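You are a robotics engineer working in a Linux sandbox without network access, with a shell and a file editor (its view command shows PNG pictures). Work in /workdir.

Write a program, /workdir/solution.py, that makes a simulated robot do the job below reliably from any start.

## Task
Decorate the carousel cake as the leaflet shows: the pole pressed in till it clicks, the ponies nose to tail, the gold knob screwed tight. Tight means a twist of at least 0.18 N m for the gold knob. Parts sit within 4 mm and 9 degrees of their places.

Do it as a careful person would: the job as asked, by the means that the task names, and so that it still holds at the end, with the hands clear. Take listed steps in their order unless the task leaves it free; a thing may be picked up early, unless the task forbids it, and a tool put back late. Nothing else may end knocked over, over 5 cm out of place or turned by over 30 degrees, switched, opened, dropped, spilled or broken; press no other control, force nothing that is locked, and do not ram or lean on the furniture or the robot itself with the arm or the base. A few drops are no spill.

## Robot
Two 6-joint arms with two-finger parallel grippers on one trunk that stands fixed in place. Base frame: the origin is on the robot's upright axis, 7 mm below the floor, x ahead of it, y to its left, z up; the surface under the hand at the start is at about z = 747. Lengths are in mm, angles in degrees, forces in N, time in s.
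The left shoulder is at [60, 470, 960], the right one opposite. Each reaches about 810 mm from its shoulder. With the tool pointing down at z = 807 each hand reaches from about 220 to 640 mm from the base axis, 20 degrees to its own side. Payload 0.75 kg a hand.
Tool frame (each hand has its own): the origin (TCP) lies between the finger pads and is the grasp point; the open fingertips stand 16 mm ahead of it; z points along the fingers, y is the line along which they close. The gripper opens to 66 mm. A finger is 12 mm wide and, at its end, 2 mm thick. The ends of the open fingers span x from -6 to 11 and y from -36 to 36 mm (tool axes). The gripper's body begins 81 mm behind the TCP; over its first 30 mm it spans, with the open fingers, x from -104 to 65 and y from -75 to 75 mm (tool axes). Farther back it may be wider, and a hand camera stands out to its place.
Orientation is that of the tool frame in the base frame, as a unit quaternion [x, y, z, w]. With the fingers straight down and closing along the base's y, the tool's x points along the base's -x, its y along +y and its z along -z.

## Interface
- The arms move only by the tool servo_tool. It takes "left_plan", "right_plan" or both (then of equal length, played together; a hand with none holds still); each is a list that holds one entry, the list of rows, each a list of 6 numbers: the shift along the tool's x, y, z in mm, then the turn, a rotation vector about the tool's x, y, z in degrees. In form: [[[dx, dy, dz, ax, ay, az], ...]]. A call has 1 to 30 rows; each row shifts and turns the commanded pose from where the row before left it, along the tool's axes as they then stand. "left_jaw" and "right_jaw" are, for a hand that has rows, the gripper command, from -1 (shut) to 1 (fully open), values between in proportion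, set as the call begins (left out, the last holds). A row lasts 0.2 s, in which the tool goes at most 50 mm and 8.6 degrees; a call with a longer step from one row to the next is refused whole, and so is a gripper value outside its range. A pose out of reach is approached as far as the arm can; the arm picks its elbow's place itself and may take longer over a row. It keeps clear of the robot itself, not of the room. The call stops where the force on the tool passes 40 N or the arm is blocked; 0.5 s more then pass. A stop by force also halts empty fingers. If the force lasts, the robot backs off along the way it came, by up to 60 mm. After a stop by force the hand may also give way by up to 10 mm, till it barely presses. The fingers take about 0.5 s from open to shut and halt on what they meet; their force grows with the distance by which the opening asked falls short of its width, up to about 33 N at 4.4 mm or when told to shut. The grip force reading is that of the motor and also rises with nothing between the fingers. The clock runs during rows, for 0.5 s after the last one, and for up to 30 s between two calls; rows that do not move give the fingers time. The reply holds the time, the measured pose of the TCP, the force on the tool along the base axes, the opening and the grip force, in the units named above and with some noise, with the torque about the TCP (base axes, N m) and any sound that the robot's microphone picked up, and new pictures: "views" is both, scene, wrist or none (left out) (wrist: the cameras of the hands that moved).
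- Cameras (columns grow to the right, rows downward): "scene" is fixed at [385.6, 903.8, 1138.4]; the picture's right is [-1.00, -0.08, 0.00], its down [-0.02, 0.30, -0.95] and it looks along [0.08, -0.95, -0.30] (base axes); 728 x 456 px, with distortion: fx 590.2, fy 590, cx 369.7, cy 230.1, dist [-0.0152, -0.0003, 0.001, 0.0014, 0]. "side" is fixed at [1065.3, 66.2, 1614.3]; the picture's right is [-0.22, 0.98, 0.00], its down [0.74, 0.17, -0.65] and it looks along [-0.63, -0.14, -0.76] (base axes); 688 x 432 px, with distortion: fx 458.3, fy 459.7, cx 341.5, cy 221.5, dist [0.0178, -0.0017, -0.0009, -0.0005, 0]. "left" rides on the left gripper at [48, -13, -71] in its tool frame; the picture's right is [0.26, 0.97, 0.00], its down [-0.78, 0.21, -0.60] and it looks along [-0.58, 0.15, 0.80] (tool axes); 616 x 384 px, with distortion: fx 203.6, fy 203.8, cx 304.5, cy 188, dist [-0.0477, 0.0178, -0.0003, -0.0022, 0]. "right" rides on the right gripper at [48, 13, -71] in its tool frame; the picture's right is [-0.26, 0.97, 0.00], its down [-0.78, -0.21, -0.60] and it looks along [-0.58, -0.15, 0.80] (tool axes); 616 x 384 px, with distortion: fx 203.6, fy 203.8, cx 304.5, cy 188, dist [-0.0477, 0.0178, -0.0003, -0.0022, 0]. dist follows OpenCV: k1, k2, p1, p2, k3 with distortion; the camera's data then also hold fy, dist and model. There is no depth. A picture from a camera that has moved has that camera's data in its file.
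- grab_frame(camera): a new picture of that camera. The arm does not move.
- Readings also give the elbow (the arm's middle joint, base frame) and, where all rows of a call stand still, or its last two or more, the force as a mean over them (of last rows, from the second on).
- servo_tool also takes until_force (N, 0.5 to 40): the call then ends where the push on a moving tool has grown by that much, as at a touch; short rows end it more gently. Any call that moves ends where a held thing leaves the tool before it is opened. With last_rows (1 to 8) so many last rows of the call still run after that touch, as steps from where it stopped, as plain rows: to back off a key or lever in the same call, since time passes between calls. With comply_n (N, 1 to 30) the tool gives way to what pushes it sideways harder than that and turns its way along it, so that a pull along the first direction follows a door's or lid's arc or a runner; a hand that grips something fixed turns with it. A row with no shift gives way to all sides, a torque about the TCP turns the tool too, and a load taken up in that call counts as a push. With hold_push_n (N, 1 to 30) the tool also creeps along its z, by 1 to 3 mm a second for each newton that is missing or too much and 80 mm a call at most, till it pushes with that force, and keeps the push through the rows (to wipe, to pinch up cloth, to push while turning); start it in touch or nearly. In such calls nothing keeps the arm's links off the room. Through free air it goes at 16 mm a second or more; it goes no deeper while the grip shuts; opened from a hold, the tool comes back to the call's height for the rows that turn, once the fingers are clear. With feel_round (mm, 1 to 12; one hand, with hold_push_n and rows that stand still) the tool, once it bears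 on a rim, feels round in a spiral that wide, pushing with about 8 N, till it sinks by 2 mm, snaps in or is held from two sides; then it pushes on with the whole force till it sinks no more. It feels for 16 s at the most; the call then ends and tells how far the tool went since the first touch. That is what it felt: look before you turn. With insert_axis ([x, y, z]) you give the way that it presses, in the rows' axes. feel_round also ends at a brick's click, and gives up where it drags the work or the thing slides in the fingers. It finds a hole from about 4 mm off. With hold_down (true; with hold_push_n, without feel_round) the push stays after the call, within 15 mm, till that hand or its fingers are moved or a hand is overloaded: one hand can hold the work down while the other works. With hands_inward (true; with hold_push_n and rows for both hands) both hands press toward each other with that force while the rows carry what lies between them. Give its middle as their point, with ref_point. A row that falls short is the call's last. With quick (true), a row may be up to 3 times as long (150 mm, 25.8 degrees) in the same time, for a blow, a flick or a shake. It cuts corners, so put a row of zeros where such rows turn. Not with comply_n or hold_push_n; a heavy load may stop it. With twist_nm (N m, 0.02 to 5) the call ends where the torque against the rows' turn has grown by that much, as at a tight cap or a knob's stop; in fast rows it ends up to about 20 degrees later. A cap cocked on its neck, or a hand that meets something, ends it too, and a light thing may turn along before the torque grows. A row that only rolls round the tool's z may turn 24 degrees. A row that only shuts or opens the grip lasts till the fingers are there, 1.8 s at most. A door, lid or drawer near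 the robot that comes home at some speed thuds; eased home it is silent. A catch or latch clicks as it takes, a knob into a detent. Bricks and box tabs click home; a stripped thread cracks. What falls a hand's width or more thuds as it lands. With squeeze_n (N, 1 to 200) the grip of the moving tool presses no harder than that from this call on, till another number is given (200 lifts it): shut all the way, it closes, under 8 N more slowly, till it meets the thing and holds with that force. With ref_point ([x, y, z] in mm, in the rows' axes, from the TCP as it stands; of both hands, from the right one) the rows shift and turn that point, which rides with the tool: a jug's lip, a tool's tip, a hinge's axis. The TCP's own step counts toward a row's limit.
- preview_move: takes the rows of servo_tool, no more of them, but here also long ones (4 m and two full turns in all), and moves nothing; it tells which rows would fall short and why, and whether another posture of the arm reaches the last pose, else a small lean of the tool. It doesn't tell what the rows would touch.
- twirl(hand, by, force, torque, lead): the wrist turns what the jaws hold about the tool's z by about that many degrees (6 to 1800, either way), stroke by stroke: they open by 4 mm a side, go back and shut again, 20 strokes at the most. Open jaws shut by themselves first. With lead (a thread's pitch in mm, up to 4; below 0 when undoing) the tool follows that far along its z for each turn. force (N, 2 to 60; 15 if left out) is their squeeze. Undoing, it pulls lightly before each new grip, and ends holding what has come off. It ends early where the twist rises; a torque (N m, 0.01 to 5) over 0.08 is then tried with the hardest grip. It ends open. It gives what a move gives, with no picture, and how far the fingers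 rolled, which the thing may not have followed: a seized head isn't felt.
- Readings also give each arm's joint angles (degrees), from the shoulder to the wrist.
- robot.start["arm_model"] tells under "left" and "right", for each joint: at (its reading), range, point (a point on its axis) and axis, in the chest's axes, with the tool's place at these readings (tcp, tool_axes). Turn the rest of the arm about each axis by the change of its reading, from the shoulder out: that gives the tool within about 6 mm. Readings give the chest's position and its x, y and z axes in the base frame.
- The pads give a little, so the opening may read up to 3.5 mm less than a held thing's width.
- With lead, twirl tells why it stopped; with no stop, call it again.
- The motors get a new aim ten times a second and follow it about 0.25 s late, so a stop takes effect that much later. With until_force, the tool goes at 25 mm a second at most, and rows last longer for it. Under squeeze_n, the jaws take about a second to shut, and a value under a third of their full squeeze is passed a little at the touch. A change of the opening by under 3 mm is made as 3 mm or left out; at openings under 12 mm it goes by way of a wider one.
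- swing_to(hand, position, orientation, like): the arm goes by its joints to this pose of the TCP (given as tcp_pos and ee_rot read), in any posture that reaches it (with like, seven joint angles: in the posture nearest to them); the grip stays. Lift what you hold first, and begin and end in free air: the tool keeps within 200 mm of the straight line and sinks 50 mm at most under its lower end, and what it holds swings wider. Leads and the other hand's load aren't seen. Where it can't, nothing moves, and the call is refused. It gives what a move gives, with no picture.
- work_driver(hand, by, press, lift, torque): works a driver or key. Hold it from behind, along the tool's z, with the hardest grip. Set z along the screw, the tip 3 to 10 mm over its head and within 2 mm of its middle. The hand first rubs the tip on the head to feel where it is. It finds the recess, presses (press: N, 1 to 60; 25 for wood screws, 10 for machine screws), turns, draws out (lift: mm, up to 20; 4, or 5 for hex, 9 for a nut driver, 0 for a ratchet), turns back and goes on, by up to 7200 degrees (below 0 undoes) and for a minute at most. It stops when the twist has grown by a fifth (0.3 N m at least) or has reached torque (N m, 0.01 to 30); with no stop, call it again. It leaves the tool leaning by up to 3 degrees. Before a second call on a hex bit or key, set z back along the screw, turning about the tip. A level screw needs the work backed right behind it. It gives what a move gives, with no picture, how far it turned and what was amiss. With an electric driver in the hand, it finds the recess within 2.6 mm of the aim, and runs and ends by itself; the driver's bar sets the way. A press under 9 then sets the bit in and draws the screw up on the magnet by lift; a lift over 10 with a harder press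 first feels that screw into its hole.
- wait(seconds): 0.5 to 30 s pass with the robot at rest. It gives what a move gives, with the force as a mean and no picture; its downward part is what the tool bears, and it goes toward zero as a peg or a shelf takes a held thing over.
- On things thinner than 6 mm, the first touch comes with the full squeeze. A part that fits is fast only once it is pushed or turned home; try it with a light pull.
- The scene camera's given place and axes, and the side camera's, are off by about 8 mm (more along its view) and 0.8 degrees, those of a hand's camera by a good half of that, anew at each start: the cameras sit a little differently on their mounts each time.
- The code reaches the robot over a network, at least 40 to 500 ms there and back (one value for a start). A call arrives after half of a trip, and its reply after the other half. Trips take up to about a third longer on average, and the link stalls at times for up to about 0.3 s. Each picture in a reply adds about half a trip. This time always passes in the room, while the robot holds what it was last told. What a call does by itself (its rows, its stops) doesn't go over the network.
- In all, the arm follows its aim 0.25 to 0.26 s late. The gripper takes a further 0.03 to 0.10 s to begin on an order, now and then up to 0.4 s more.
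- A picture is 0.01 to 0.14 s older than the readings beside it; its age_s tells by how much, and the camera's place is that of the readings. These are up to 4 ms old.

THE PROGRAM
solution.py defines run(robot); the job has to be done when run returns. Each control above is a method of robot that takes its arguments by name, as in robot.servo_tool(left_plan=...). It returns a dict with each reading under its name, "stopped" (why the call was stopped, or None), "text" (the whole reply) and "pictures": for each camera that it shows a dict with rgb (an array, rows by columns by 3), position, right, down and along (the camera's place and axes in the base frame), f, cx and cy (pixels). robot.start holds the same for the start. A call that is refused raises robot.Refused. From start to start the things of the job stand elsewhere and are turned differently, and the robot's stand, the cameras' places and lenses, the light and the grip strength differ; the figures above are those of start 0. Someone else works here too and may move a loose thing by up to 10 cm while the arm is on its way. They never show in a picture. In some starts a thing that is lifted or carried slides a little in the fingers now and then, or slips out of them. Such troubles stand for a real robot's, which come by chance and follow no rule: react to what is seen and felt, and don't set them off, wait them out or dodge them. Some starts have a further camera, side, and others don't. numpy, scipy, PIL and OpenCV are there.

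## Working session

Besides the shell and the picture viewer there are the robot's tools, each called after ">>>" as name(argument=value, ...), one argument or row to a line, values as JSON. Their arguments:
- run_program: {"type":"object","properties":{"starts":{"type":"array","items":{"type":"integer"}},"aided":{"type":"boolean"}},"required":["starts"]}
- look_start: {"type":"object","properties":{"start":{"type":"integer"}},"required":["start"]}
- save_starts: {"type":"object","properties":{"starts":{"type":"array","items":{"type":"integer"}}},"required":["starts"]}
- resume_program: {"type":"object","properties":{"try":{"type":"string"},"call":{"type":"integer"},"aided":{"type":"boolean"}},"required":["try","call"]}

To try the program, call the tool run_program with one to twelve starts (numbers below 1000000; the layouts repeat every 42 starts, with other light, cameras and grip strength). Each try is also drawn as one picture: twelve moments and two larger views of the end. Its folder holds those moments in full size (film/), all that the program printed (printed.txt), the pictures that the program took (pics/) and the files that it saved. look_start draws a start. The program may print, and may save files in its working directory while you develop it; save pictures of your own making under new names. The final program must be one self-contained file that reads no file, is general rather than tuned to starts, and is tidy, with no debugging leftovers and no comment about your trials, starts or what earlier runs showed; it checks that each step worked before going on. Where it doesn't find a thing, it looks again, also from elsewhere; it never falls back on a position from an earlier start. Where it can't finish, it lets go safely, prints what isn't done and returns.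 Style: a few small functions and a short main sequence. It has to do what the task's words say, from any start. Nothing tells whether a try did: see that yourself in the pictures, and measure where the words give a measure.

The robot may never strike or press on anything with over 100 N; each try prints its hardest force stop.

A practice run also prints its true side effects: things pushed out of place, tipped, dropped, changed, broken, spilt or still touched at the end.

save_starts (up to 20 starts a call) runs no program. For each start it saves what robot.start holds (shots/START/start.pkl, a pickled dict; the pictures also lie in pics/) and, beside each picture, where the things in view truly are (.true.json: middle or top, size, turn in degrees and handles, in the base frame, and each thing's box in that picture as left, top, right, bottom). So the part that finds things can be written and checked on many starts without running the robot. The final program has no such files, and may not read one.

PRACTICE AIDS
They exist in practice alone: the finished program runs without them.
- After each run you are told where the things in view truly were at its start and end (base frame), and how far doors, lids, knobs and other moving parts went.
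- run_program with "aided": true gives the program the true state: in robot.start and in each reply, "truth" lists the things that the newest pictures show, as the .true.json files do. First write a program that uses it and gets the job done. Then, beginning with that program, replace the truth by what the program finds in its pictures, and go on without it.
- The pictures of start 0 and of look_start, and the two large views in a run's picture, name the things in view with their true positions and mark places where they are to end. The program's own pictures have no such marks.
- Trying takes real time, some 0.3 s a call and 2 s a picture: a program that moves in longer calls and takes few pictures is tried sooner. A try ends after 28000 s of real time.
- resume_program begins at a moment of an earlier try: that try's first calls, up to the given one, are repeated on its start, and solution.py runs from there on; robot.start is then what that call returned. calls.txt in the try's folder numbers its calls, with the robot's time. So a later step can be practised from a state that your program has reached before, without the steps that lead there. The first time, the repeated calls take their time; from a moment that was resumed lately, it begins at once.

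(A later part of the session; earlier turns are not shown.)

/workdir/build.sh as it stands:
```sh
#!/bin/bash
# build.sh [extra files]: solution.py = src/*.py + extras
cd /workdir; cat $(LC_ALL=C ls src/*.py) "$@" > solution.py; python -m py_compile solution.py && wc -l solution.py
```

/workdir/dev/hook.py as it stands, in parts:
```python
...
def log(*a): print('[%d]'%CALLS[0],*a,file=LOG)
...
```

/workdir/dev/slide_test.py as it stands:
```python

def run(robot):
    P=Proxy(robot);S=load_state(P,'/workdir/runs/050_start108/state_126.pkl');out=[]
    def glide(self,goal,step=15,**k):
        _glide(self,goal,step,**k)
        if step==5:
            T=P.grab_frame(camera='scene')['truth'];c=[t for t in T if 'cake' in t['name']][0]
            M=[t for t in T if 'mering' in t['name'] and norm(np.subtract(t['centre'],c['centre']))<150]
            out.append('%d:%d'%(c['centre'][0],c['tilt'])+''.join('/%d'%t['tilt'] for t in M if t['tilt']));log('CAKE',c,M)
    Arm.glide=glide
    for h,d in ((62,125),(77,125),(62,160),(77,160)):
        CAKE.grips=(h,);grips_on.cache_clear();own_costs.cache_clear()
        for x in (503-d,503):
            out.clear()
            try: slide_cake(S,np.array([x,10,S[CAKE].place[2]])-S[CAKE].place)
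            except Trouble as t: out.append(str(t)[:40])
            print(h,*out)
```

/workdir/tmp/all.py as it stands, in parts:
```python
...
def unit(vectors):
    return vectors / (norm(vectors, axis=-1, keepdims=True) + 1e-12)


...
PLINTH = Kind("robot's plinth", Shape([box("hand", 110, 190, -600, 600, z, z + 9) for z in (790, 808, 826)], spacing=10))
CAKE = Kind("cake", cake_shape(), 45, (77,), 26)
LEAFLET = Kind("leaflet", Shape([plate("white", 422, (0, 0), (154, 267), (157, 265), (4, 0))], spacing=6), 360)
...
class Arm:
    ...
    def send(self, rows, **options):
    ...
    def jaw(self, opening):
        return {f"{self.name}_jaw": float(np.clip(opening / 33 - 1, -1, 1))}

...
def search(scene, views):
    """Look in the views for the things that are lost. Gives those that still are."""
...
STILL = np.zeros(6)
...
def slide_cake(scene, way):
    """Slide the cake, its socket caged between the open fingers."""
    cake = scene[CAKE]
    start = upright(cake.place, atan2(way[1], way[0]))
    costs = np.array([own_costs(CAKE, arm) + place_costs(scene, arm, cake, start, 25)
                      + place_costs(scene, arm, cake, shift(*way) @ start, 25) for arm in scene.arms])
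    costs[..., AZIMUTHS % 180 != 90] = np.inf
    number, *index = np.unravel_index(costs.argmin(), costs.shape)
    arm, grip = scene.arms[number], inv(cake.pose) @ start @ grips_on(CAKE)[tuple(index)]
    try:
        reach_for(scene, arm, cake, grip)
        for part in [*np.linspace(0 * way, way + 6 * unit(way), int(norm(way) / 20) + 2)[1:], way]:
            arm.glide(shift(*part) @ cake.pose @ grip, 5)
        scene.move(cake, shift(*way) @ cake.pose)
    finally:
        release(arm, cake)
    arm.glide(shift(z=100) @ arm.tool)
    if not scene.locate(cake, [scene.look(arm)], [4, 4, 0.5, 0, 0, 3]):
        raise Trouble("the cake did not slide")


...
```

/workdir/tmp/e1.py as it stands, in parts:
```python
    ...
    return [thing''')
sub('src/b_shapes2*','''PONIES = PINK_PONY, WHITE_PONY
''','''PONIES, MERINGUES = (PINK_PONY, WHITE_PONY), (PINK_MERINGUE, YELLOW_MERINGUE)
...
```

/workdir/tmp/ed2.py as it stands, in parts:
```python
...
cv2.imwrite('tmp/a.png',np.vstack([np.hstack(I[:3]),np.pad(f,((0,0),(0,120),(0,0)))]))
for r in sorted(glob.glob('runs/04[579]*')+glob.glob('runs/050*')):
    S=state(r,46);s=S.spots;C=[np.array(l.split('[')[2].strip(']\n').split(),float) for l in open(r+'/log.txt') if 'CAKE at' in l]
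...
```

>>> resume_program(
  try="050_start108",
  call=126,
  aided=true,
)

```text
start 108: the program ran to its end; ended at 492 s after 254 calls; force stops 0; side effects: none; picture: runs/055_start108/film.png
truly, at the start (base frame, mm): carousel ring cake middle [503.0, 16.0, 783.0], turned -94.0 degrees; carousel deck middle [637.0, 260.0, 746.0], turned -94.0 degrees; carousel barrel middle [400.0, -378.0, 774.0], turned 107.0 degrees; white sugar pony middle [601.0, -210.0, 783.0], turned -106.0 degrees; pink sugar pony middle [526.0, -269.0, 783.0], turned -106.0 degrees; white sugar pony middle [558.0, -360.0, 783.0], turned -106.0 degrees; pink sugar pony middle [580.0, -285.0, 783.0], turned -106.0 degrees; white sugar pony middle [504.0, -344.0, 783.0], turned -106.0 degrees; pink sugar pony middle [547.0, -194.0, 783.0], turned -106.0 degrees; striped canopy middle [417.0, 277.0, 756.0], turned -101.0 degrees; blue flag middle [694.0, 423.0, 770.0], turned -70.0 degrees; pink meringue middle [389.0, -174.0, 752.0], turned 2.0 degrees; yellow meringue middle [293.0, -382.0, 752.0], turned -5.0 degrees; pink meringue middle [448.0, -291.0, 752.0], turned 168.0 degrees; yellow meringue middle [445.0, -208.0, 752.0], turned 71.0 degrees; pink meringue middle [407.0, -260.0, 752.0], turned 105.0 degrees
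truly, at the end (base frame, mm): carousel ring cake middle [503.0, 5.0, 783.0], turned -72.0 degrees; carousel deck middle [637.0, 260.0, 746.0], turned -94.0 degrees; carousel barrel middle [400.0, -378.0, 774.0], turned 107.0 degrees; white sugar pony middle [601.0, -210.0, 783.0], turned -106.0 degrees; pink sugar pony middle [526.0, -269.0, 783.0], turned -106.0 degrees; white sugar pony middle [558.0, -360.0, 783.0], turned -106.0 degrees; pink sugar pony middle [580.0, -285.0, 783.0], turned -106.0 degrees; white sugar pony middle [504.0, -344.0, 783.0], turned -106.0 degrees; pink sugar pony middle [547.0, -194.0, 783.0], turned -106.0 degrees; striped canopy middle [417.0, 277.0, 756.0], turned -101.0 degrees; blue flag middle [694.0, 423.0, 770.0], turned -70.0 degrees; pink meringue middle [154.0, -52.0, 58.0], turned -51.0 degrees; yellow meringue middle [293.0, -382.0, 752.0], turned -5.0 degrees; pink meringue middle [448.0, -291.0, 752.0], turned 168.0 degrees; yellow meringue middle [487.0, -170.0, 752.0], turned 36.0 degrees; pink meringue middle [407.0, -260.0, 752.0], turned 105.0 degrees
62 497:1/1 487:2/2 471:2/127/124 440:2/120/119 415:3/120/119 397:2/120/119 378:2/120/119 376:1/120/119
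62 374:1/120/120 402:1/120/120 424:1/120/120 443:1/120/120 463:1/120/120 483:1/120/120 503:1/120/120 504:1/120/120
77 503:0/120/120 485:0/120/120 461:0/120/120 439:0/120/120 417:0/120/120 400:0/120/120 379:0/120/120 378:0/120/120
77 372:0/120/120 395:0/120/120 418:0/120/120 441:0/120/119 462:0/120/119 482:0/120 502:0/120 503:0/120
62 498:1/120 486:2/113 463:4 438:1 419:2 390:2 375:2 360:2 342:1 341:1
62 335:0 357:0 380:0 403:0 425:1 447:0 467:0 488:0 507:0 508:1
77 507:0 489:0 466:0 443:0 422:0 402:0 382:0 362:0 343:0 343:0
77 338:0 358:0 382:0 404:0 424:0 443:0 463:0 482:0 502:0 502:0
```

```bash
cd /workdir && python - <<'E'
import re
L=open('runs/055_start108/log.txt').read().split('\n');k=0
for a,b in zip(L,L[1:]):
    if 'CAKE {' in b:
        c,M=eval(b[b.index('{'):].replace('} [','}, ['));k+=1
        if k<=8 or 17<=k<=22 or 33<=k<=38: print(*map(int,c['centre']),c['tilt'],c['foot_top_z'],c['yaw'],[(int(m['centre'][0]-c['centre'][0]),int(m['centre'][2])) for m in M],re.sub(r'\s+',' ',a[a.index('err'):]))
print(c)
E
grep -B14 "CAKE at" runs/048_start59/log.txt | grep glide | tail -11 | sed 's/  */ /g' | cut -c15-
```

```text
497 19 784 1 [736.0, 831.0] -94.0 [(-115, 764), (-56, 764)] err [9.84 4.96 3.75] F [15.1, -10.5, -0.2] open 37.6
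487 22 784 2 [734.0, 834.0] -94.0 [(-113, 764), (-54, 764)] err [12.42 7.85 5.96] F [12.7, -5.8, 0.7] open 37.4
471 21 784 2 [732.0, 835.0] -94.0 [(-100, 760), (-22, 760)] err [14.21 7.26 8.32] F [12.2, -2.4, 4.6] open 37.2
440 16 784 2 [733.0, 835.0] -91.0 [(-108, 760), (-15, 759)] err [4.39 1.72 3.16] F [11.7, -5.3, 2.1] open 37.4
415 13 784 3 [732.0, 837.0] -91.0 [(-105, 760), (-15, 759)] err [-1.39 -0.01 -0.37] F [9.6, -5.1, 1.5] open 37.4
397 13 784 2 [734.0, 835.0] -89.0 [(-105, 760), (-11, 759)] err [0.39 0.58 0.2 ] F [11.8, -6.3, 1.7] open 37.4
378 11 784 2 [734.0, 834.0] -88.0 [(-104, 760), (-7, 760)] err [0.77 0.03 0.47] F [11.8, -6.3, 0.8] open 37.4
376 12 783 1 [736.0, 830.0] -88.0 [(-104, 760), (-7, 760)] err [-3.83 -1.97 0.34] F [-3.9, 9.0, 13.0] open 37.0
503 11 783 0 [738.0, 828.0] -86.0 [(-118, 760), (7, 760)] err [9.7 5.37 1.86] F [18.5, -10.0, -4.9] open 38.6
485 12 783 0 [738.0, 828.0] -86.0 [(-118, 760), (9, 760)] err [11.16 8.06 3.49] F [14.6, -7.3, -3.4] open 38.6
461 10 783 0 [738.0, 828.0] -86.0 [(-118, 760), (11, 760)] err [6.77 4.42 2.98] F [15.1, -8.0, -1.7] open 38.6
439 8 783 0 [738.0, 828.0] -86.0 [(-119, 760), (12, 760)] err [3.25 1.87 2.47] F [14.5, -8.6, -3.5] open 38.6
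417 6 783 0 [738.0, 828.0] -86.0 [(-119, 760), (14, 760)] err [0.15 0.12 2.08] F [13.9, -8.1, -3.7] open 38.6
400 6 783 0 [738.0, 828.0] -86.0 [(-119, 760), (16, 760)] err [2.87 0.37 1.06] F [12.7, -6.2, -4.0] open 38.6
498 12 782 1 [734.0, 830.0] -85.0 [(-127, 760)] err [12.23 5.66 4.03] F [15.9, -10.8, -0.4] open 37.4
486 15 781 2 [729.0, 833.0] -84.0 [(-128, 760)] err [15.57 9.23 6.44] F [15.6, -8.2, 0.9] open 37.2
463 14 780 4 [724.0, 837.0] -83.0 [(-143, 752)] err [9.21 5.64 7.19] F [13.2, -6.8, 4.8] open 37.2
438 17 782 1 [733.0, 831.0] -83.0 [] err [6.37 3.51 3.15] F [14.0, -6.9, 3.1] open 37.2
419 15 782 2 [732.0, 831.0] -83.0 [] err [4.72 2.93 2.64] F [12.9, -6.3, 2.8] open 37.2
390 9 782 2 [731.0, 832.0] -82.0 [] err [-3.76 -2.92 0.67] F [10.7, -5.8, 4.1] open 37.4
{'name': 'carousel ring cake', 'centre': [502.0, 4.0, 783.0], 'size': [284.0, 284.0, 90.0], 'yaw': -72.0, 'tilt': 0, 'foot_top_z': [738.0, 828.0]}
 err [-11.65 -1.59 2.75] F [-0.7, 0.0, -4.0] open 37.8
 err [-11.63 -5.91 -2.3 ] F [1.3, -4.9, -2.5] open 39.0
 err [-17.14 -8.42 -1.12] F [-5.8, -1.0, -0.6] open 38.2
 err [-15.57 -7.03 -1.21] F [-9.5, 4.9, -0.7] open 37.1
 err [-6.96 -4.36 1.5 ] F [-13.2, 9.3, 0.3] open 36.7
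 err [-1.85 -1.28 1.74] F [-12.3, 8.0, 2.6] open 36.7
 err [ 0.33 -0.41 -0.49] F [-13.6, 9.1, 2.5] open 36.7
 err [ 0.82 1.48 -0.53] F [-14.4, 10.0, 2.3] open 36.7
 err [ 6.43 4.41 -0.53] F [9.4, -14.2, -4.4] open 36.7
 err [18.64 13.17 -0.59] F [10.8, -10.4, -3.5] open 36.3
 err [ 7.9 8.03 -2.32] F [0.7, -0.5, -4.4] open 36.3
```

```bash
cd /workdir && python - <<'E'
import sys,re,glob,numpy as np;sys.path.insert(0,'.')
from dev.ed import sub
sub('src/j_*','''        for part in [*np.linspace(0 * way, way + 6 * unit(way), int''','''        arm.send([STILL], **arm.jaw(CAKE.width + 5))
        for part in [*np.linspace(0 * way, way + 3 * unit(way), int''')
sub('src/b_shapes2*','45, (77,), 26)','45, (81,), 26)')
sub('dev/slide_test.py','((62,125),(77,125),(62,160),(77,160))','((81,160),(81,150),(81,160),(78,160),(78,150))')
sub('dev/slide_test.py',"'%d:%d'%(c['centre'][0],c['tilt'])","'%d:%.0f:%.0f'%(c['tilt'],self.opening*10,self.reply[self.name+'_force'][2])")
for r in sorted(glob.glob('runs/04[89]*')+glob.glob('runs/050*')):
    L=open(r+'/log.txt').read().split('\n');o=[]
    for i,l in enumerate(L):
        if 'CAKE at' in l:
            j=max(k for k in range(i) if 'settle' in L[k]);G=[x for x in L[j:i] if 'glide' in x][1:-3]
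            o.append('%.1f/%.0f'%(min(float(x.split()[-1]) for x in G),max(eval(re.search(r'F (\[.*?\])',x)[1])[2] for x in G)))
    print(r[5:].replace('start',''),*o,end='; ')
E
./build.sh dev/hook.py dev/slide_test.py
```

```text
048_56 39.2/-2 36.4/3; 048_57 39.2/-2 36.4/3; 048_59 38.6/3 36.7/3; 048_60 37.4/-2 37.4/2; 049_56 39.2/-2 36.7/1; 049_59 38.6/2 38.6/4; 049_84 36.8/-0 39.0/2; 049_85 38.5/-2 37.4/2; 049_86 37.6/-3 39.6/2; 049_87 38.6/-3 38.2/2; 049_88 37.4/-3 37.4/2; 049_89 36.9/-2 38.0/1; 050_103 37.5/-2 38.1/2; 050_104 38.4/-3 38.4/3; 050_105 37.6/-1 37.0/1; 050_106 38.2/-2 36.3/1; 050_107 38.5/-1 38.8/-2 38.5/3 37.4/2; 050_108 38.0/2; 050_110 38.6/-2 37.6/1; 050_111 37.5/-2 38.4/1; 050_112 38.4/-2 37.5/3; 050_84 39.7/-2 37.4/2; 050_86 39.6/-3 36.8/3; 1824 solution.py
```

>>> resume_program(
  try="050_start108",
  call=126,
  aided=true,
)

```text
start 108: the program ran to its end; ended at 376 s after 74 calls; force stops 0; side effects: none; picture: runs/056_start108/film.png
truly, at the start (base frame, mm): carousel ring cake middle [503.0, 16.0, 783.0], turned -94.0 degrees; carousel deck middle [637.0, 260.0, 746.0], turned -94.0 degrees; carousel barrel middle [400.0, -378.0, 774.0], turned 107.0 degrees; white sugar pony middle [601.0, -210.0, 783.0], turned -106.0 degrees; pink sugar pony middle [526.0, -269.0, 783.0], turned -106.0 degrees; white sugar pony middle [558.0, -360.0, 783.0], turned -106.0 degrees; pink sugar pony middle [580.0, -285.0, 783.0], turned -106.0 degrees; white sugar pony middle [504.0, -344.0, 783.0], turned -106.0 degrees; pink sugar pony middle [547.0, -194.0, 783.0], turned -106.0 degrees; striped canopy middle [417.0, 277.0, 756.0], turned -101.0 degrees; blue flag middle [694.0, 423.0, 770.0], turned -70.0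 degrees; pink meringue middle [389.0, -174.0, 752.0], turned 2.0 degrees; yellow meringue middle [293.0, -382.0, 752.0], turned -5.0 degrees; pink meringue middle [448.0, -291.0, 752.0], turned 168.0 degrees; yellow meringue middle [445.0, -208.0, 752.0], turned 71.0 degrees; pink meringue middle [407.0, -260.0, 752.0], turned 105.0 degrees
truly, at the end (base frame, mm): carousel ring cake middle [410.0, -8.0, 783.0], turned -93.0 degrees; carousel deck middle [637.0, 260.0, 746.0], turned -94.0 degrees; carousel barrel middle [400.0, -378.0, 774.0], turned 107.0 degrees; white sugar pony middle [601.0, -210.0, 783.0], turned -106.0 degrees; pink sugar pony middle [526.0, -269.0, 783.0], turned -106.0 degrees; white sugar pony middle [558.0, -360.0, 783.0], turned -106.0 degrees; pink sugar pony middle [580.0, -285.0, 783.0], turned -106.0 degrees; white sugar pony middle [504.0, -344.0, 783.0], turned -106.0 degrees; pink sugar pony middle [547.0, -194.0, 783.0], turned -106.0 degrees; striped canopy middle [417.0, 277.0, 756.0], turned -101.0 degrees; blue flag middle [694.0, 423.0, 770.0], turned -70.0 degrees; pink meringue middle [294.0, -49.0, 764.0], turned -145.0 degrees; yellow meringue middle [293.0, -382.0, 752.0], turned -5.0 degrees; pink meringue middle [448.0, -291.0, 752.0], turned 168.0 degrees; yellow meringue middle [357.0, -118.0, 764.0], turned 166.0 degrees; pink meringue middle [407.0, -260.0, 752.0], turned 105.0 degrees
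81 0:315:-4 0:315:-2 0:315:-2 0:315:-4 0:311:-3 0:309:0 0:311:-2 0:311:-1 0:309:9 the cake did not slide
81 the cake is not where it should be
81 the cake is not where it should be
81 the cake is not where it should be
81 the cake is not where it should be
81 the cake is not where it should be
78 the cake is not where it should be
78 the cake is not where it should be
78 the cake is not where it should be
78 the cake is not where it should be
```

```bash
cd /workdir && ls && wc -l src/* && cat src/j_job.py
```

```text
__pycache__
build.sh
data
dev
lay.py
lg
mont.py
pics
runs
shots
solution.py
src
start0
tmp
tw
  132 src/a_geometry.py
  114 src/b_shapes.py
  129 src/b_shapes2.py
  184 src/c_vision.py
  153 src/d_arm.py
   93 src/e_calibrate.py
  257 src/f_scene.py
  107 src/g_plan.py
   60 src/h_route.py
  223 src/i_handle.py
  254 src/j_job.py
 1706 total


# ---------------------------------------------------------------- the job

PITCH, TIGHT, SHORT_STROKE = 1.5, 0.22, 24


def spans(scene, points):
    """The level distances of the points from the two shoulders."""
    return np.array([norm((points - arm.stand[:3, 3])[..., :2], axis=-1) for arm in scene.arms])


def best_way(scene, cost):
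    """The way from the cake to the free place where the cost is least."""
    cake = scene[CAKE]
    ways = np.mgrid[-170:171:5, -80:81:5, 0:1].reshape(3, -1).T
    others = KDTree(scene.cloud(cake, *scene.on(cake))[:, :2])
    room = np.min([others.query((cake.place + share * ways)[:, :2])[0] for share in (0.25, 0.5, 0.75, 1)], axis=0) - 142
    efforts = norm(ways * [0.1, 0.3, 0], axis=1)
    return ways[np.argmin(cost(cake.place + ways) + 20 * np.maximum(14 - room, 0) + efforts)]


def slide_cake(scene, way):
    """Slide the cake, its socket caged between the open fingers."""
    cake = scene[CAKE]
    start = upright(cake.place, atan2(way[1], way[0]))
    costs = np.array([own_costs(CAKE, arm) + place_costs(scene, arm, cake, start, 25)
                      + place_costs(scene, arm, cake, shift(*way) @ start, 25) for arm in scene.arms])
    costs[..., AZIMUTHS % 180 != 90] = np.inf
    number, *index = np.unravel_index(costs.argmin(), costs.shape)
    arm, grip = scene.arms[number], inv(cake.pose) @ start @ grips_on(CAKE)[tuple(index)]
    try:
        reach_for(scene, arm, cake, grip)
        arm.send([STILL], **arm.jaw(CAKE.width + 5))
        for part in [*np.linspace(0 * way, way + 3 * unit(way), int(norm(way) / 20) + 2)[1:], way]:
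            arm.glide(shift(*part) @ cake.pose @ grip, 5)
        scene.move(cake, shift(*way) @ cake.pose)
    finally:
        release(arm, cake)
    arm.glide(shift(z=100) @ arm.tool)
    if not scene.locate(cake, [scene.look(arm)], [4, 4, 0.5, 0, 0, 3]):
        raise Trouble("the cake did not slide")


def place_cake(scene, cost):
    """Slide the cake to where the cost is least."""
    look_round(scene)
    for _ in range(3):
        way = best_way(scene, cost)
        if norm(way) > 15:
            with looking_again(scene):
                slide_cake(scene, way)


def empty_rings(scene, rings=range(8)):
    cake = scene[CAKE]
    return [ring for ring in rings if not any(thing.done and norm(thing.place - apply(cake.pose, RINGS[ring])) < 20
                                              for thing in scene.on(cake))]


def fill_rings(scene, rings=range(8), relays=()):
    """Fill those of the rings that are empty. Meringues may change hands in the relay rings."""
    cake, relays = scene[CAKE], [shift(*RINGS[ring]) for ring in empty_rings(scene, relays)]
    for ring in empty_rings(scene, rings):
        loose = [thing for thing in scene.things if thing.kind is MERINGUES[ring % 2] and not thing.done]
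        meringue = min(loose, key=lambda thing: norm(thing.place - cake.place + [200, 0, 0]))
        bring(scene, meringue, cake, shift(*RINGS[ring]), relays)


def set_meringues(scene):
    """Fill the rings. For the far ones the cake is drawn nearer, and then pushed back."""
    home = scene[CAKE].place
    leeway = np.clip(spans(scene, home).max() - 750, 34, 41)

    def out_of_reach(places):
        return sum(np.maximum(spans(scene, places + RINGS[ring]).min(0), 570) for ring in (0, 7))

    def out_of_place(places):
        return spans(scene, places).max(0) + 100 * np.maximum(norm(places - home, axis=1) - leeway, 0)

    for _ in range(3):
        fill_rings(scene, (4, 5))
        place_cake(scene, out_of_reach)
        fill_rings(scene, (0, 7, 1, 6), relays=(2, 3))
        place_cake(scene, out_of_place)
        fill_rings(scene, (2, 3))
        look_round(scene)
        if not empty_rings(scene) and norm(scene[CAKE].place - home) < 47:
            return
    raise Trouble("a meringue or the cake is out of its place")


def press_home(arm):
    """Press the held pole down, harder and harder, till it clicks."""
    start = arm.tool
    for push in range(6, 40, 4):
        if "snap" not in arm.heard:
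            arm.glide(shift(z=(arm.tool - start)[2, 3]) @ start, push=push)
    arm.follow([arm.joints], push=0.1)


def set_pole(scene):
    for _ in range(3):
        bring(scene, scene[POLE], scene[CAKE], shift(z=68), fasten=press_home)
        if any("snap" in arm.heard for arm in scene.arms):
            scene[POLE].pose = scene[CAKE].pose @ shift(z=68)
            return
    raise Trouble("the pole did not click")


def set_deck(scene):
    bring(scene, scene[DECK], scene[POLE], shift(z=34))
    scene[DECK].pose = scene[DECK].pose_like(scene[POLE].pose)


def set_barrel(scene):
    bring(scene, scene[BARREL], scene[POLE], shift(z=50))


def set_ponies(scene):
    """Fill the sockets, the farthest from the rack first, so that ponies can change hands in the nearer ones."""
    deck = scene[DECK]
    order = list(np.argsort(-norm(apply(deck.pose, SOCKETS) - scene[RACK].place + [200, 0, 0], axis=1)))
    while order:
        socket = order.pop(0)
        loose = [thing for thing in scene.things if thing.kind is PONIES[socket % 2] and not thing.done]
        pony = min(loose, key=lambda thing: spans(scene, thing.place).min())
        bring(scene, pony, deck, PONY_SEATS[socket], [PONY_SEATS[relay] for relay in order[-3:]])


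def set_canopy(scene):
    bring(scene, scene[CANOPY], scene[POLE], upright(122 * UP, 7.5))


def longest_stroke(scene, knob):
    """The arm, the grip and the angle of the longest clockwise turn that a hand can give the knob.

    Its elbow and its wrist stay well bent all the way.
    """
    costs = np.array([own_costs(KNOB, arm) + place_costs(scene, arm, knob, knob.pose, 10) for arm in scene.arms])
    bent = np.array([arm.solve(knob.pose @ grips_on(KNOB))[..., [2, 4]].min(-1) > 31 for arm in scene.arms])
    steps = np.cumprod([np.roll(bent & (costs < 3.5), step, -1) for step in range(len(AZIMUTHS))], axis=0).sum(0)
    if steps.max() < 2:
        raise Trouble("no hand can turn the knob")
    number, *index = np.unravel_index(steps.argmax(), steps.shape)
    return scene.arms[number], grips_on(KNOB)[tuple(index)], (steps.max() - 1) * TURN_STEP


def canopy_turn(scene, arm):
    """How far the canopy has turned clockwise since it was last seen."""
    canopy, before = scene[CANOPY], scene[CANOPY].pose
    scene.locate(canopy, [scene.look(arm)], [1.5, 1.5, 0.5, 0.3, 0.3, 5])
    return (canopy.turn_to(before) + 10) % CANOPY.period - 10


def wind(scene, arm, grip, angle):
    """Wind the knob down by up to that angle. True once it is seated and drags the carousel along."""
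    knob, seated = scene[KNOB], scene[CANOPY].height + 35.2
    reach_for(scene, arm, knob, grip)
    pose = knob.pose = upright(knob.place)
    grasp(arm, knob)
    dragged = canopy_turn(scene, arm)
    while angle > 5:
        part = min(angle, np.clip((knob.height - seated) / PITCH * 360, SHORT_STROKE, 55))
        swivel(arm, pose, -part, 2 if part <= SHORT_STROKE else 4, push=1.5, twist_nm=TIGHT)
        pose, angle = pose @ turn("z", -part), angle - part
        knob.height = max(knob.height - PITCH * part / 360, seated)
        dragged += canopy_turn(scene, arm)
        if arm.reply["stopped"] or dragged > 2:
            return norm(knob.place - scene[CANOPY].place) < 38
    return False


def grasp_flats(arm, knob, grip):
    """Grip the knob where the fingers shut farthest: on two of its twelve flats, round which they cannot slip."""
    pose, angles = knob.pose, np.array([0, -10, -20])

    def width_at(angle):
        arm.follow([arm.joints] * 2, **arm.jaw(KNOB.width + SPARE))
        arm.glide(pose @ turn("z", angle) @ grip)
        arm.settle(pose @ turn("z", angle) @ grip, 1, PAD)
        grasp(arm, knob)
        return arm.opening

    widths = np.array([width_at(angle) for angle in angles])
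    width_at(atan2(-widths @ sin(12 * angles), -widths @ cos(12 * angles)) / 12 % -30)


def twist(scene, arm, grip, angle):
    """Give the seated knob a brisk turn. True if it is tight: it stops the hand, or the pole slips round with it."""
    knob, grip = scene[KNOB], turn("z", (75 - angle) / 2) @ grip
    reach_for(scene, arm, knob, grip)
    pose = knob.pose = upright(knob.place)
    grasp_flats(arm, knob, grip)
    canopy_turn(scene, arm)
    swivel(arm, pose, -45, 5, push=1.5, twist_nm=2 * TIGHT)
    return 17 < canopy_turn(scene, arm) % CANOPY.period < 43 or bool(arm.reply["stopped"])


def turn_knob(scene, stroke):
    """Give the knob one such stroke and let go. True if the stroke reached its aim."""
    knob = scene[KNOB]
    knob.pose = upright(knob.place)
    arm, grip, angle = longest_stroke(scene, knob)
    with looking_again(scene):
        try:
            return stroke(scene, arm, grip, angle)
        finally:
            release(arm, knob)
    return False


def screw_knob(scene):
    bring(scene, scene[KNOB], scene[CANOPY], shift(z=41))
    if not any(turn_knob(scene, wind) for _ in range(30)):
        raise Trouble("the knob does not go down")


def tighten_knob(scene):
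    if not any(turn_knob(scene, twist) for _ in range(4)):
        print("The knob may not be tight.")


def set_flag(scene):
    """Set the flag, and turn it till a look from all round shows it pointing as in the leaflet."""
    knob, flag, seat = scene[KNOB], scene[FLAG], upright(13.5 * UP, -90)
    for slack in (4, 5, 6, 8):
        knob.pose = upright(knob.place, yaw_of(scene[CAKE].pose))
        bring(scene, flag, knob, seat)
        look_round(scene)
        if abs(flag.turn_to(scene[CAKE].pose @ seat)) < slack:
            return
    raise Trouble("the flag points the wrong way")


def find_parts(scene):
    if search(scene, survey(scene.arms)):
        look_round(scene)


def run(robot):
    scene = Scene([Arm(robot, "left", 1), Arm(robot, "right", -1)])
    steps = [find_parts, set_meringues, set_pole, set_deck, set_barrel, set_ponies, set_canopy, screw_knob,
             tighten_knob, set_flag, fill_rings]
    try:
        while steps:
            steps[0](scene)
            steps.pop(0)
        print("The cake is decorated.")
    except (Trouble, robot.Refused) as trouble:
        print(f"Stopped: {trouble}. Not done:", ", ".join(step.__name__.replace("_", " ") for step in steps))
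    for arm in scene.arms:
        with suppress(Trouble, robot.Refused):
            park(scene, arm)
```

```bash
cd /workdir && cat dev/slide_test.py && cat dev/hook.py && cat build.sh && cat lg
```

```text
def run(robot):
    P=Proxy(robot);S=load_state(P,'/workdir/runs/050_start108/state_126.pkl');out=[]
    def glide(self,goal,step=15,**k):
        _glide(self,goal,step,**k)
        if step==5:
            T=P.grab_frame(camera='scene')['truth'];c=[t for t in T if 'cake' in t['name']][0]
            M=[t for t in T if 'mering' in t['name'] and norm(np.subtract(t['centre'],c['centre']))<150]
            out.append('%d:%.0f:%.0f'%(c['tilt'],self.opening*10,self.reply[self.name+'_force'][2])+''.join('/%d'%t['tilt'] for t in M if t['tilt']));log('CAKE',c,M)
    Arm.glide=glide
    for h,d in ((81,160),(81,150),(81,160),(78,160),(78,150)):
        CAKE.grips=(h,);grips_on.cache_clear();own_costs.cache_clear()
        for x in (503-d,503):
            out.clear()
            try: slide_cake(S,np.array([x,10,S[CAKE].place[2]])-S[CAKE].place)
            except Trouble as t: out.append(str(t)[:40])
            print(h,*out)


import pickle,time,os,sys
np.set_printoptions(precision=2,suppress=True,linewidth=200)
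LOG=open('log.txt','w',buffering=1);T0=time.time();CALLS=[0];PANELS=[]
KINDS={k.name:k for k in list(globals().values()) if isinstance(k,Kind)}
_SW=swivel;_RUN=run;SEEN=[];TRUE=[[]];DY=[0]
def truth(p,d):
    for x in TRUE[0]:
        if norm(np.array(x['centre'])[:2]-p[:2])<d: log('    TRUTH',x['name'],np.array(x['centre']),x['yaw'],x['tilt'])
def log(*a): print('[%d]'%CALLS[0],*a,file=LOG)
class Proxy:
    def __init__(s,robot): s.r=robot;s.start=robot.start;s.Refused=robot.Refused
    def __getattr__(s,name):
        def call(**kw):
            r=getattr(s.r,name)(**kw);CALLS[0]+=1
            extra={k:v for k,v in r.items() if k not in s.start and 'mean force' not in k and 'allow a turn' not in k and k not in('taken','truth')}
            if extra or r['stopped']: log('REPLY',name,extra,r['stopped'])
            if r.get('truth'):
                TRUE[0]=r['truth'];y=[int(x['yaw']) for x in r['truth'] if 'deck' in x['name'] and 830<x['centre'][2]<872]
                if y and abs(wrap(y[0]-DY[0]))>2: log('DECK truly',y[0]);DY[0]=y[0]
            return r
        return call
def save_state(scene,**more):
    T=scene.things;ix=lambda t:None if t is None else T.index(t)
    pickle.dump(dict(calls=CALLS[0],table=scene.table,things=[(t.kind.name,t.pose,ix(t.base)) for t in T],done=[t.done for t in T],height=[t.height for t in T],more=more,extra={k:v for k,v in vars(scene).items() if k not in('arms','things','table','views','ground')},arms=[(a.faults,a.tips,a.command,a.mount,ix(a.held),a.grip) for a in scene.arms]),open(f'state_{CALLS[0]}.pkl','wb'));log('STATE saved','%.0fs'%(time.time()-T0))
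def load_state(robot,f):
    D=pickle.load(open(f,'rb'));st=dict(robot.r.wait(seconds=.5));st['pictures']=pickle.load(open('/workdir/shots/0/start.pkl','rb'))['pictures'];robot.start=st
    scene=Scene([Arm(robot,'left',1),Arm(robot,'right',-1)]);scene.table=D['table'];CALLS[0]=D['calls']+1;vars(scene).update(D['extra'])
    T=scene.things=[Thing(KINDS[n],p) for n,p,_ in D['things']]
    for t,(_,_,b) in zip(T,D['things']): t.base=None if b is None else T[b]
    for a,x in zip(scene.arms,D['arms']): a.faults,a.tips,a.command,a.mount,h,a.grip=x;a.command=a.command+a.reading*(a.command[2]<10);a.held=None if h is None else T[h]
    for t,d in zip(T,D.get('done',[])): t.done=d
    for t,d in zip(T,D.get('height',[t.place[2] for t in T])): t.height=d
    scene.ground=T[0];return scene
def overlay(view,body,others,table,label,size=300):
    s,p=body;o=Outline(view,s,p,others,table);px=view.project(apply(p,s.points));px=np.clip(px,0,view.rgb.shape[1::-1])
    c=(px.min(0)+px.max(0))/2;half=np.ptp(px,axis=0).max()/2+14;k=size/2/half
    im=cv2.warpAffine(view.rgb[...,::-1],np.array([[-k,0,size/2+k*c[0]],[0,-k,size/2+k*c[1]]]),(size,size),flags=cv2.INTER_CUBIC)
    if len(o.points):
        off,cl,_=o.measure(p,2)
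        for a,ok in zip(o.pixels(p),(cl>.15)&(abs(off)<1.3)): cv2.circle(im,tuple(((size/2-k*(a-c))*4).round().astype(int)),3,(0,255,0) if ok else (255,0,255),-1,cv2.LINE_AA,2)
    cv2.putText(im,label,(3,14),0,.45,(0,0,0),3);cv2.putText(im,label,(3,14),0,.45,(0,255,255));return im
def _locate(self,thing,views,spread,frame=None):
    before=thing.pose;others=self.bodies(thing);snap=[(t.kind.name,t.pose) for t in self.things];SEEN.clear();ok=_L(self,thing,views,spread,frame);pose,seen=thing.pose if ok else LAST[0][0],max(SEEN)
    log('  locate',thing.kind.name,len(views),'seen %.2f'%seen,'' if ok else 'FAILED','d',(pose-before)[:3,3],'dtilt %.1f'%tilt_of(inv(before)@pose),'at',pose[:3,3],'tilt %.1f yaw %.1f'%(tilt_of(pose),yaw_of(pose)))
    os.makedirs('fit',exist_ok=True);n=f'fit/{CALLS[0]:04d}_{len(os.listdir("fit")):04d}'
    for k,v in enumerate(views[:2]*(len(views)<4)): cv2.imwrite(f'{n}_{k}.jpg',overlay(v,(thing.kind.shape,pose),others,self.table,'%d %s %.2f'%(CALLS[0],thing.kind.name,seen)))
    pickle.dump((snap,self.things.index(thing),[getattr(v,'n',None) for v in views],spread,frame,self.table),open(n+'.pkl','wb'))
    return ok
_L=Scene.locate;Scene.locate=_locate;LAST=[0];_F=fit_shape
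def fit_shape(*a): LAST[0]=_F(*a);SEEN.append(LAST[0][1]);return LAST[0]
_K=Scene.look
def _look(self,arm):
    v=_K(self,arm);v.n=CALLS[0];os.makedirs('view',exist_ok=True);o=self.other(arm)
    cv2.imwrite(f'view/{v.n:04d}.png',v.rgb[::-1,::-1,::-1]);pickle.dump((v.focus,v.centre,v.lens,v.pose,[p for _,p in v.blockers],arm.opening,o.opening,o.side),open(f'view/{v.n:04d}.pkl','wb'));return v
Scene.look=_look

def wrap_fn(name,after):
    f=globals()[name]
    def g(*a,**k):
        r=f(*a,**k);after(r,*a,**k);return r
    g.__name__=name;globals()[name]=g
wrap_fn('best_moves',lambda r,S,t,st,g:log('PLAN',t.kind.name,len(st),'cost %.1f'%r[0],r[1][0].name,'lean %.0f h %.0f'%(180-tilt_of(r[1][1]),apply(r[1][1],PAD)[2]),'from',t.place.round(),'to',r[1][2].kind.name,r[1][3][:3,3].round(),'turn %.0f'%yaw_of(inv(t.pose)@r[1][3])))
wrap_fn('bring',lambda r,S,t,b,s,*a,**k:(log('DONE',t.kind.name,to_row(inv(b.pose@s)@t.pose)),save_state(S)))
wrap_fn('slide_cake',lambda r,S,*a:(log('CAKE at',S[CAKE].place),save_state(S)))
wrap_fn('grasp',lambda r,a,t:log('  grasp opening',a.opening))
wrap_fn('move',lambda r,S,a,t,g,b,p,f:log('  moved',t.kind.name,to_row(inv(p)@t.pose)))
def _settle(self,goal,tol,point=(0,0,0)):
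    c=CALLS[0];IN[0]=1;_S(self,goal,tol,point);IN[0]=0;log('  settle',tol,'calls',CALLS[0]-c,'err',apply(self.tool,point)-apply(goal,point))
_S=Arm.settle;Arm.settle=_settle;IN=[0]
def _glide(self,goal,*a,**k):
    _G(self,goal,*a,**k);p=self.grip[:3,3] if self.held else PAD
    if not IN[0]: log('  glide',k,'err',apply(self.tool,p)-apply(goal,p),'F',self.reply[self.name+'_force'],'open',self.opening)
_G=Arm.glide;Arm.glide=_glide
def _try(self,thing,*a):
    SEEN.clear();r=_BF(self,thing,*a)
    if SEEN: log('FOUND' if thing.lost else '  follow',thing.kind.name,np.sort(SEEN)[::-1][:2],*(('none',) if r is None else (r[:3,3],'tilt %.1f yaw %.1f'%(tilt_of(r),yaw_of(r)))))
    return r
_BF=Scene.best_fit;Scene.best_fit=_try
def _trouble(self,msg): log('TROUBLE',msg);Exception.__init__(self,msg)
Trouble.__init__=_trouble
wrap_fn('find_parts',lambda r,S:save_state(S))
wrap_fn('look_round',lambda r,S:save_state(S))
wrap_fn('screw_knob',lambda r,S:save_state(S));wrap_fn('tighten_knob',lambda r,S:save_state(S))
wrap_fn('follow_deck',lambda r,S,v:log('  deck yaw %.1f'%yaw_of(S[DECK].pose)))
wrap_fn('longest_stroke',lambda r,*a:log('STROKE',r[0].name,'lean %.0f'%(180-tilt_of(r[1])),r[2]))
wrap_fn('turn_knob',lambda r,S,*a:log('  stroke',a[0].__name__,r))
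def pony_errors():
    g=lambda n:[t for t in TRUE[0] if n in t['name']];E={}
    for d in g('deck'):
        for t in g('pony'):
            r=np.subtract(t['centre'],d['centre']);a=atan2(r[1],r[0]);k=a-wrap(a-d['yaw'],60);E[round((k-d['yaw'])/60)%6]='%.0f'%wrap(t['yaw']-k-90)
    return ','.join(E.get(k,'.') for k in range(6))
wrap_fn('canopy_turn',lambda r,S,a:log('  canopy turned %.1f'%r,pony_errors()))
def swivel(arm,pose,angle,*a,**o):
    p=arm.tool@arm.grip;_SW(arm,pose,angle,*a,**o);log('  swivel %.0f of %.0f'%(yaw_of(inv(p)@arm.tool@arm.grip),angle),'T',arm.reply[arm.name+'_wrist_torque'][2],arm.opening)
def run(robot):
    import resource
    try: _RUN(Proxy(robot))
    finally: pickle.dump(TRUE[0],open('truth_end.pkl','wb'));log('END %.0fs cpu %.0f mem %d'%(time.time()-T0,time.process_time(),resource.getrusage(0).ru_maxrss/1000))
#!/bin/bash
# build.sh [extra files]: solution.py = src/*.py + extras
cd /workdir; cat $(LC_ALL=C ls src/*.py) "$@" > solution.py; python -m py_compile solution.py && wc -l solution.py
#!/bin/bash
# lg RUN [from] [to] [grep -v pattern]
awk -F'[][]' -v a=${2:-0} -v b=${3:-99999} '$2>=a && $2<=b' /workdir/runs/$1/log.txt | grep -Ev "locate .* 20 seen [0-9.]+  d |STATE|${4:-FOUND}" | sed -E 's/ +/ /g; s/\[ /[/g; s/ \]/]/g; s/([0-9]\.[0-9])[0-9]+([] ])/\1\2/g' | cut -c1-150
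```

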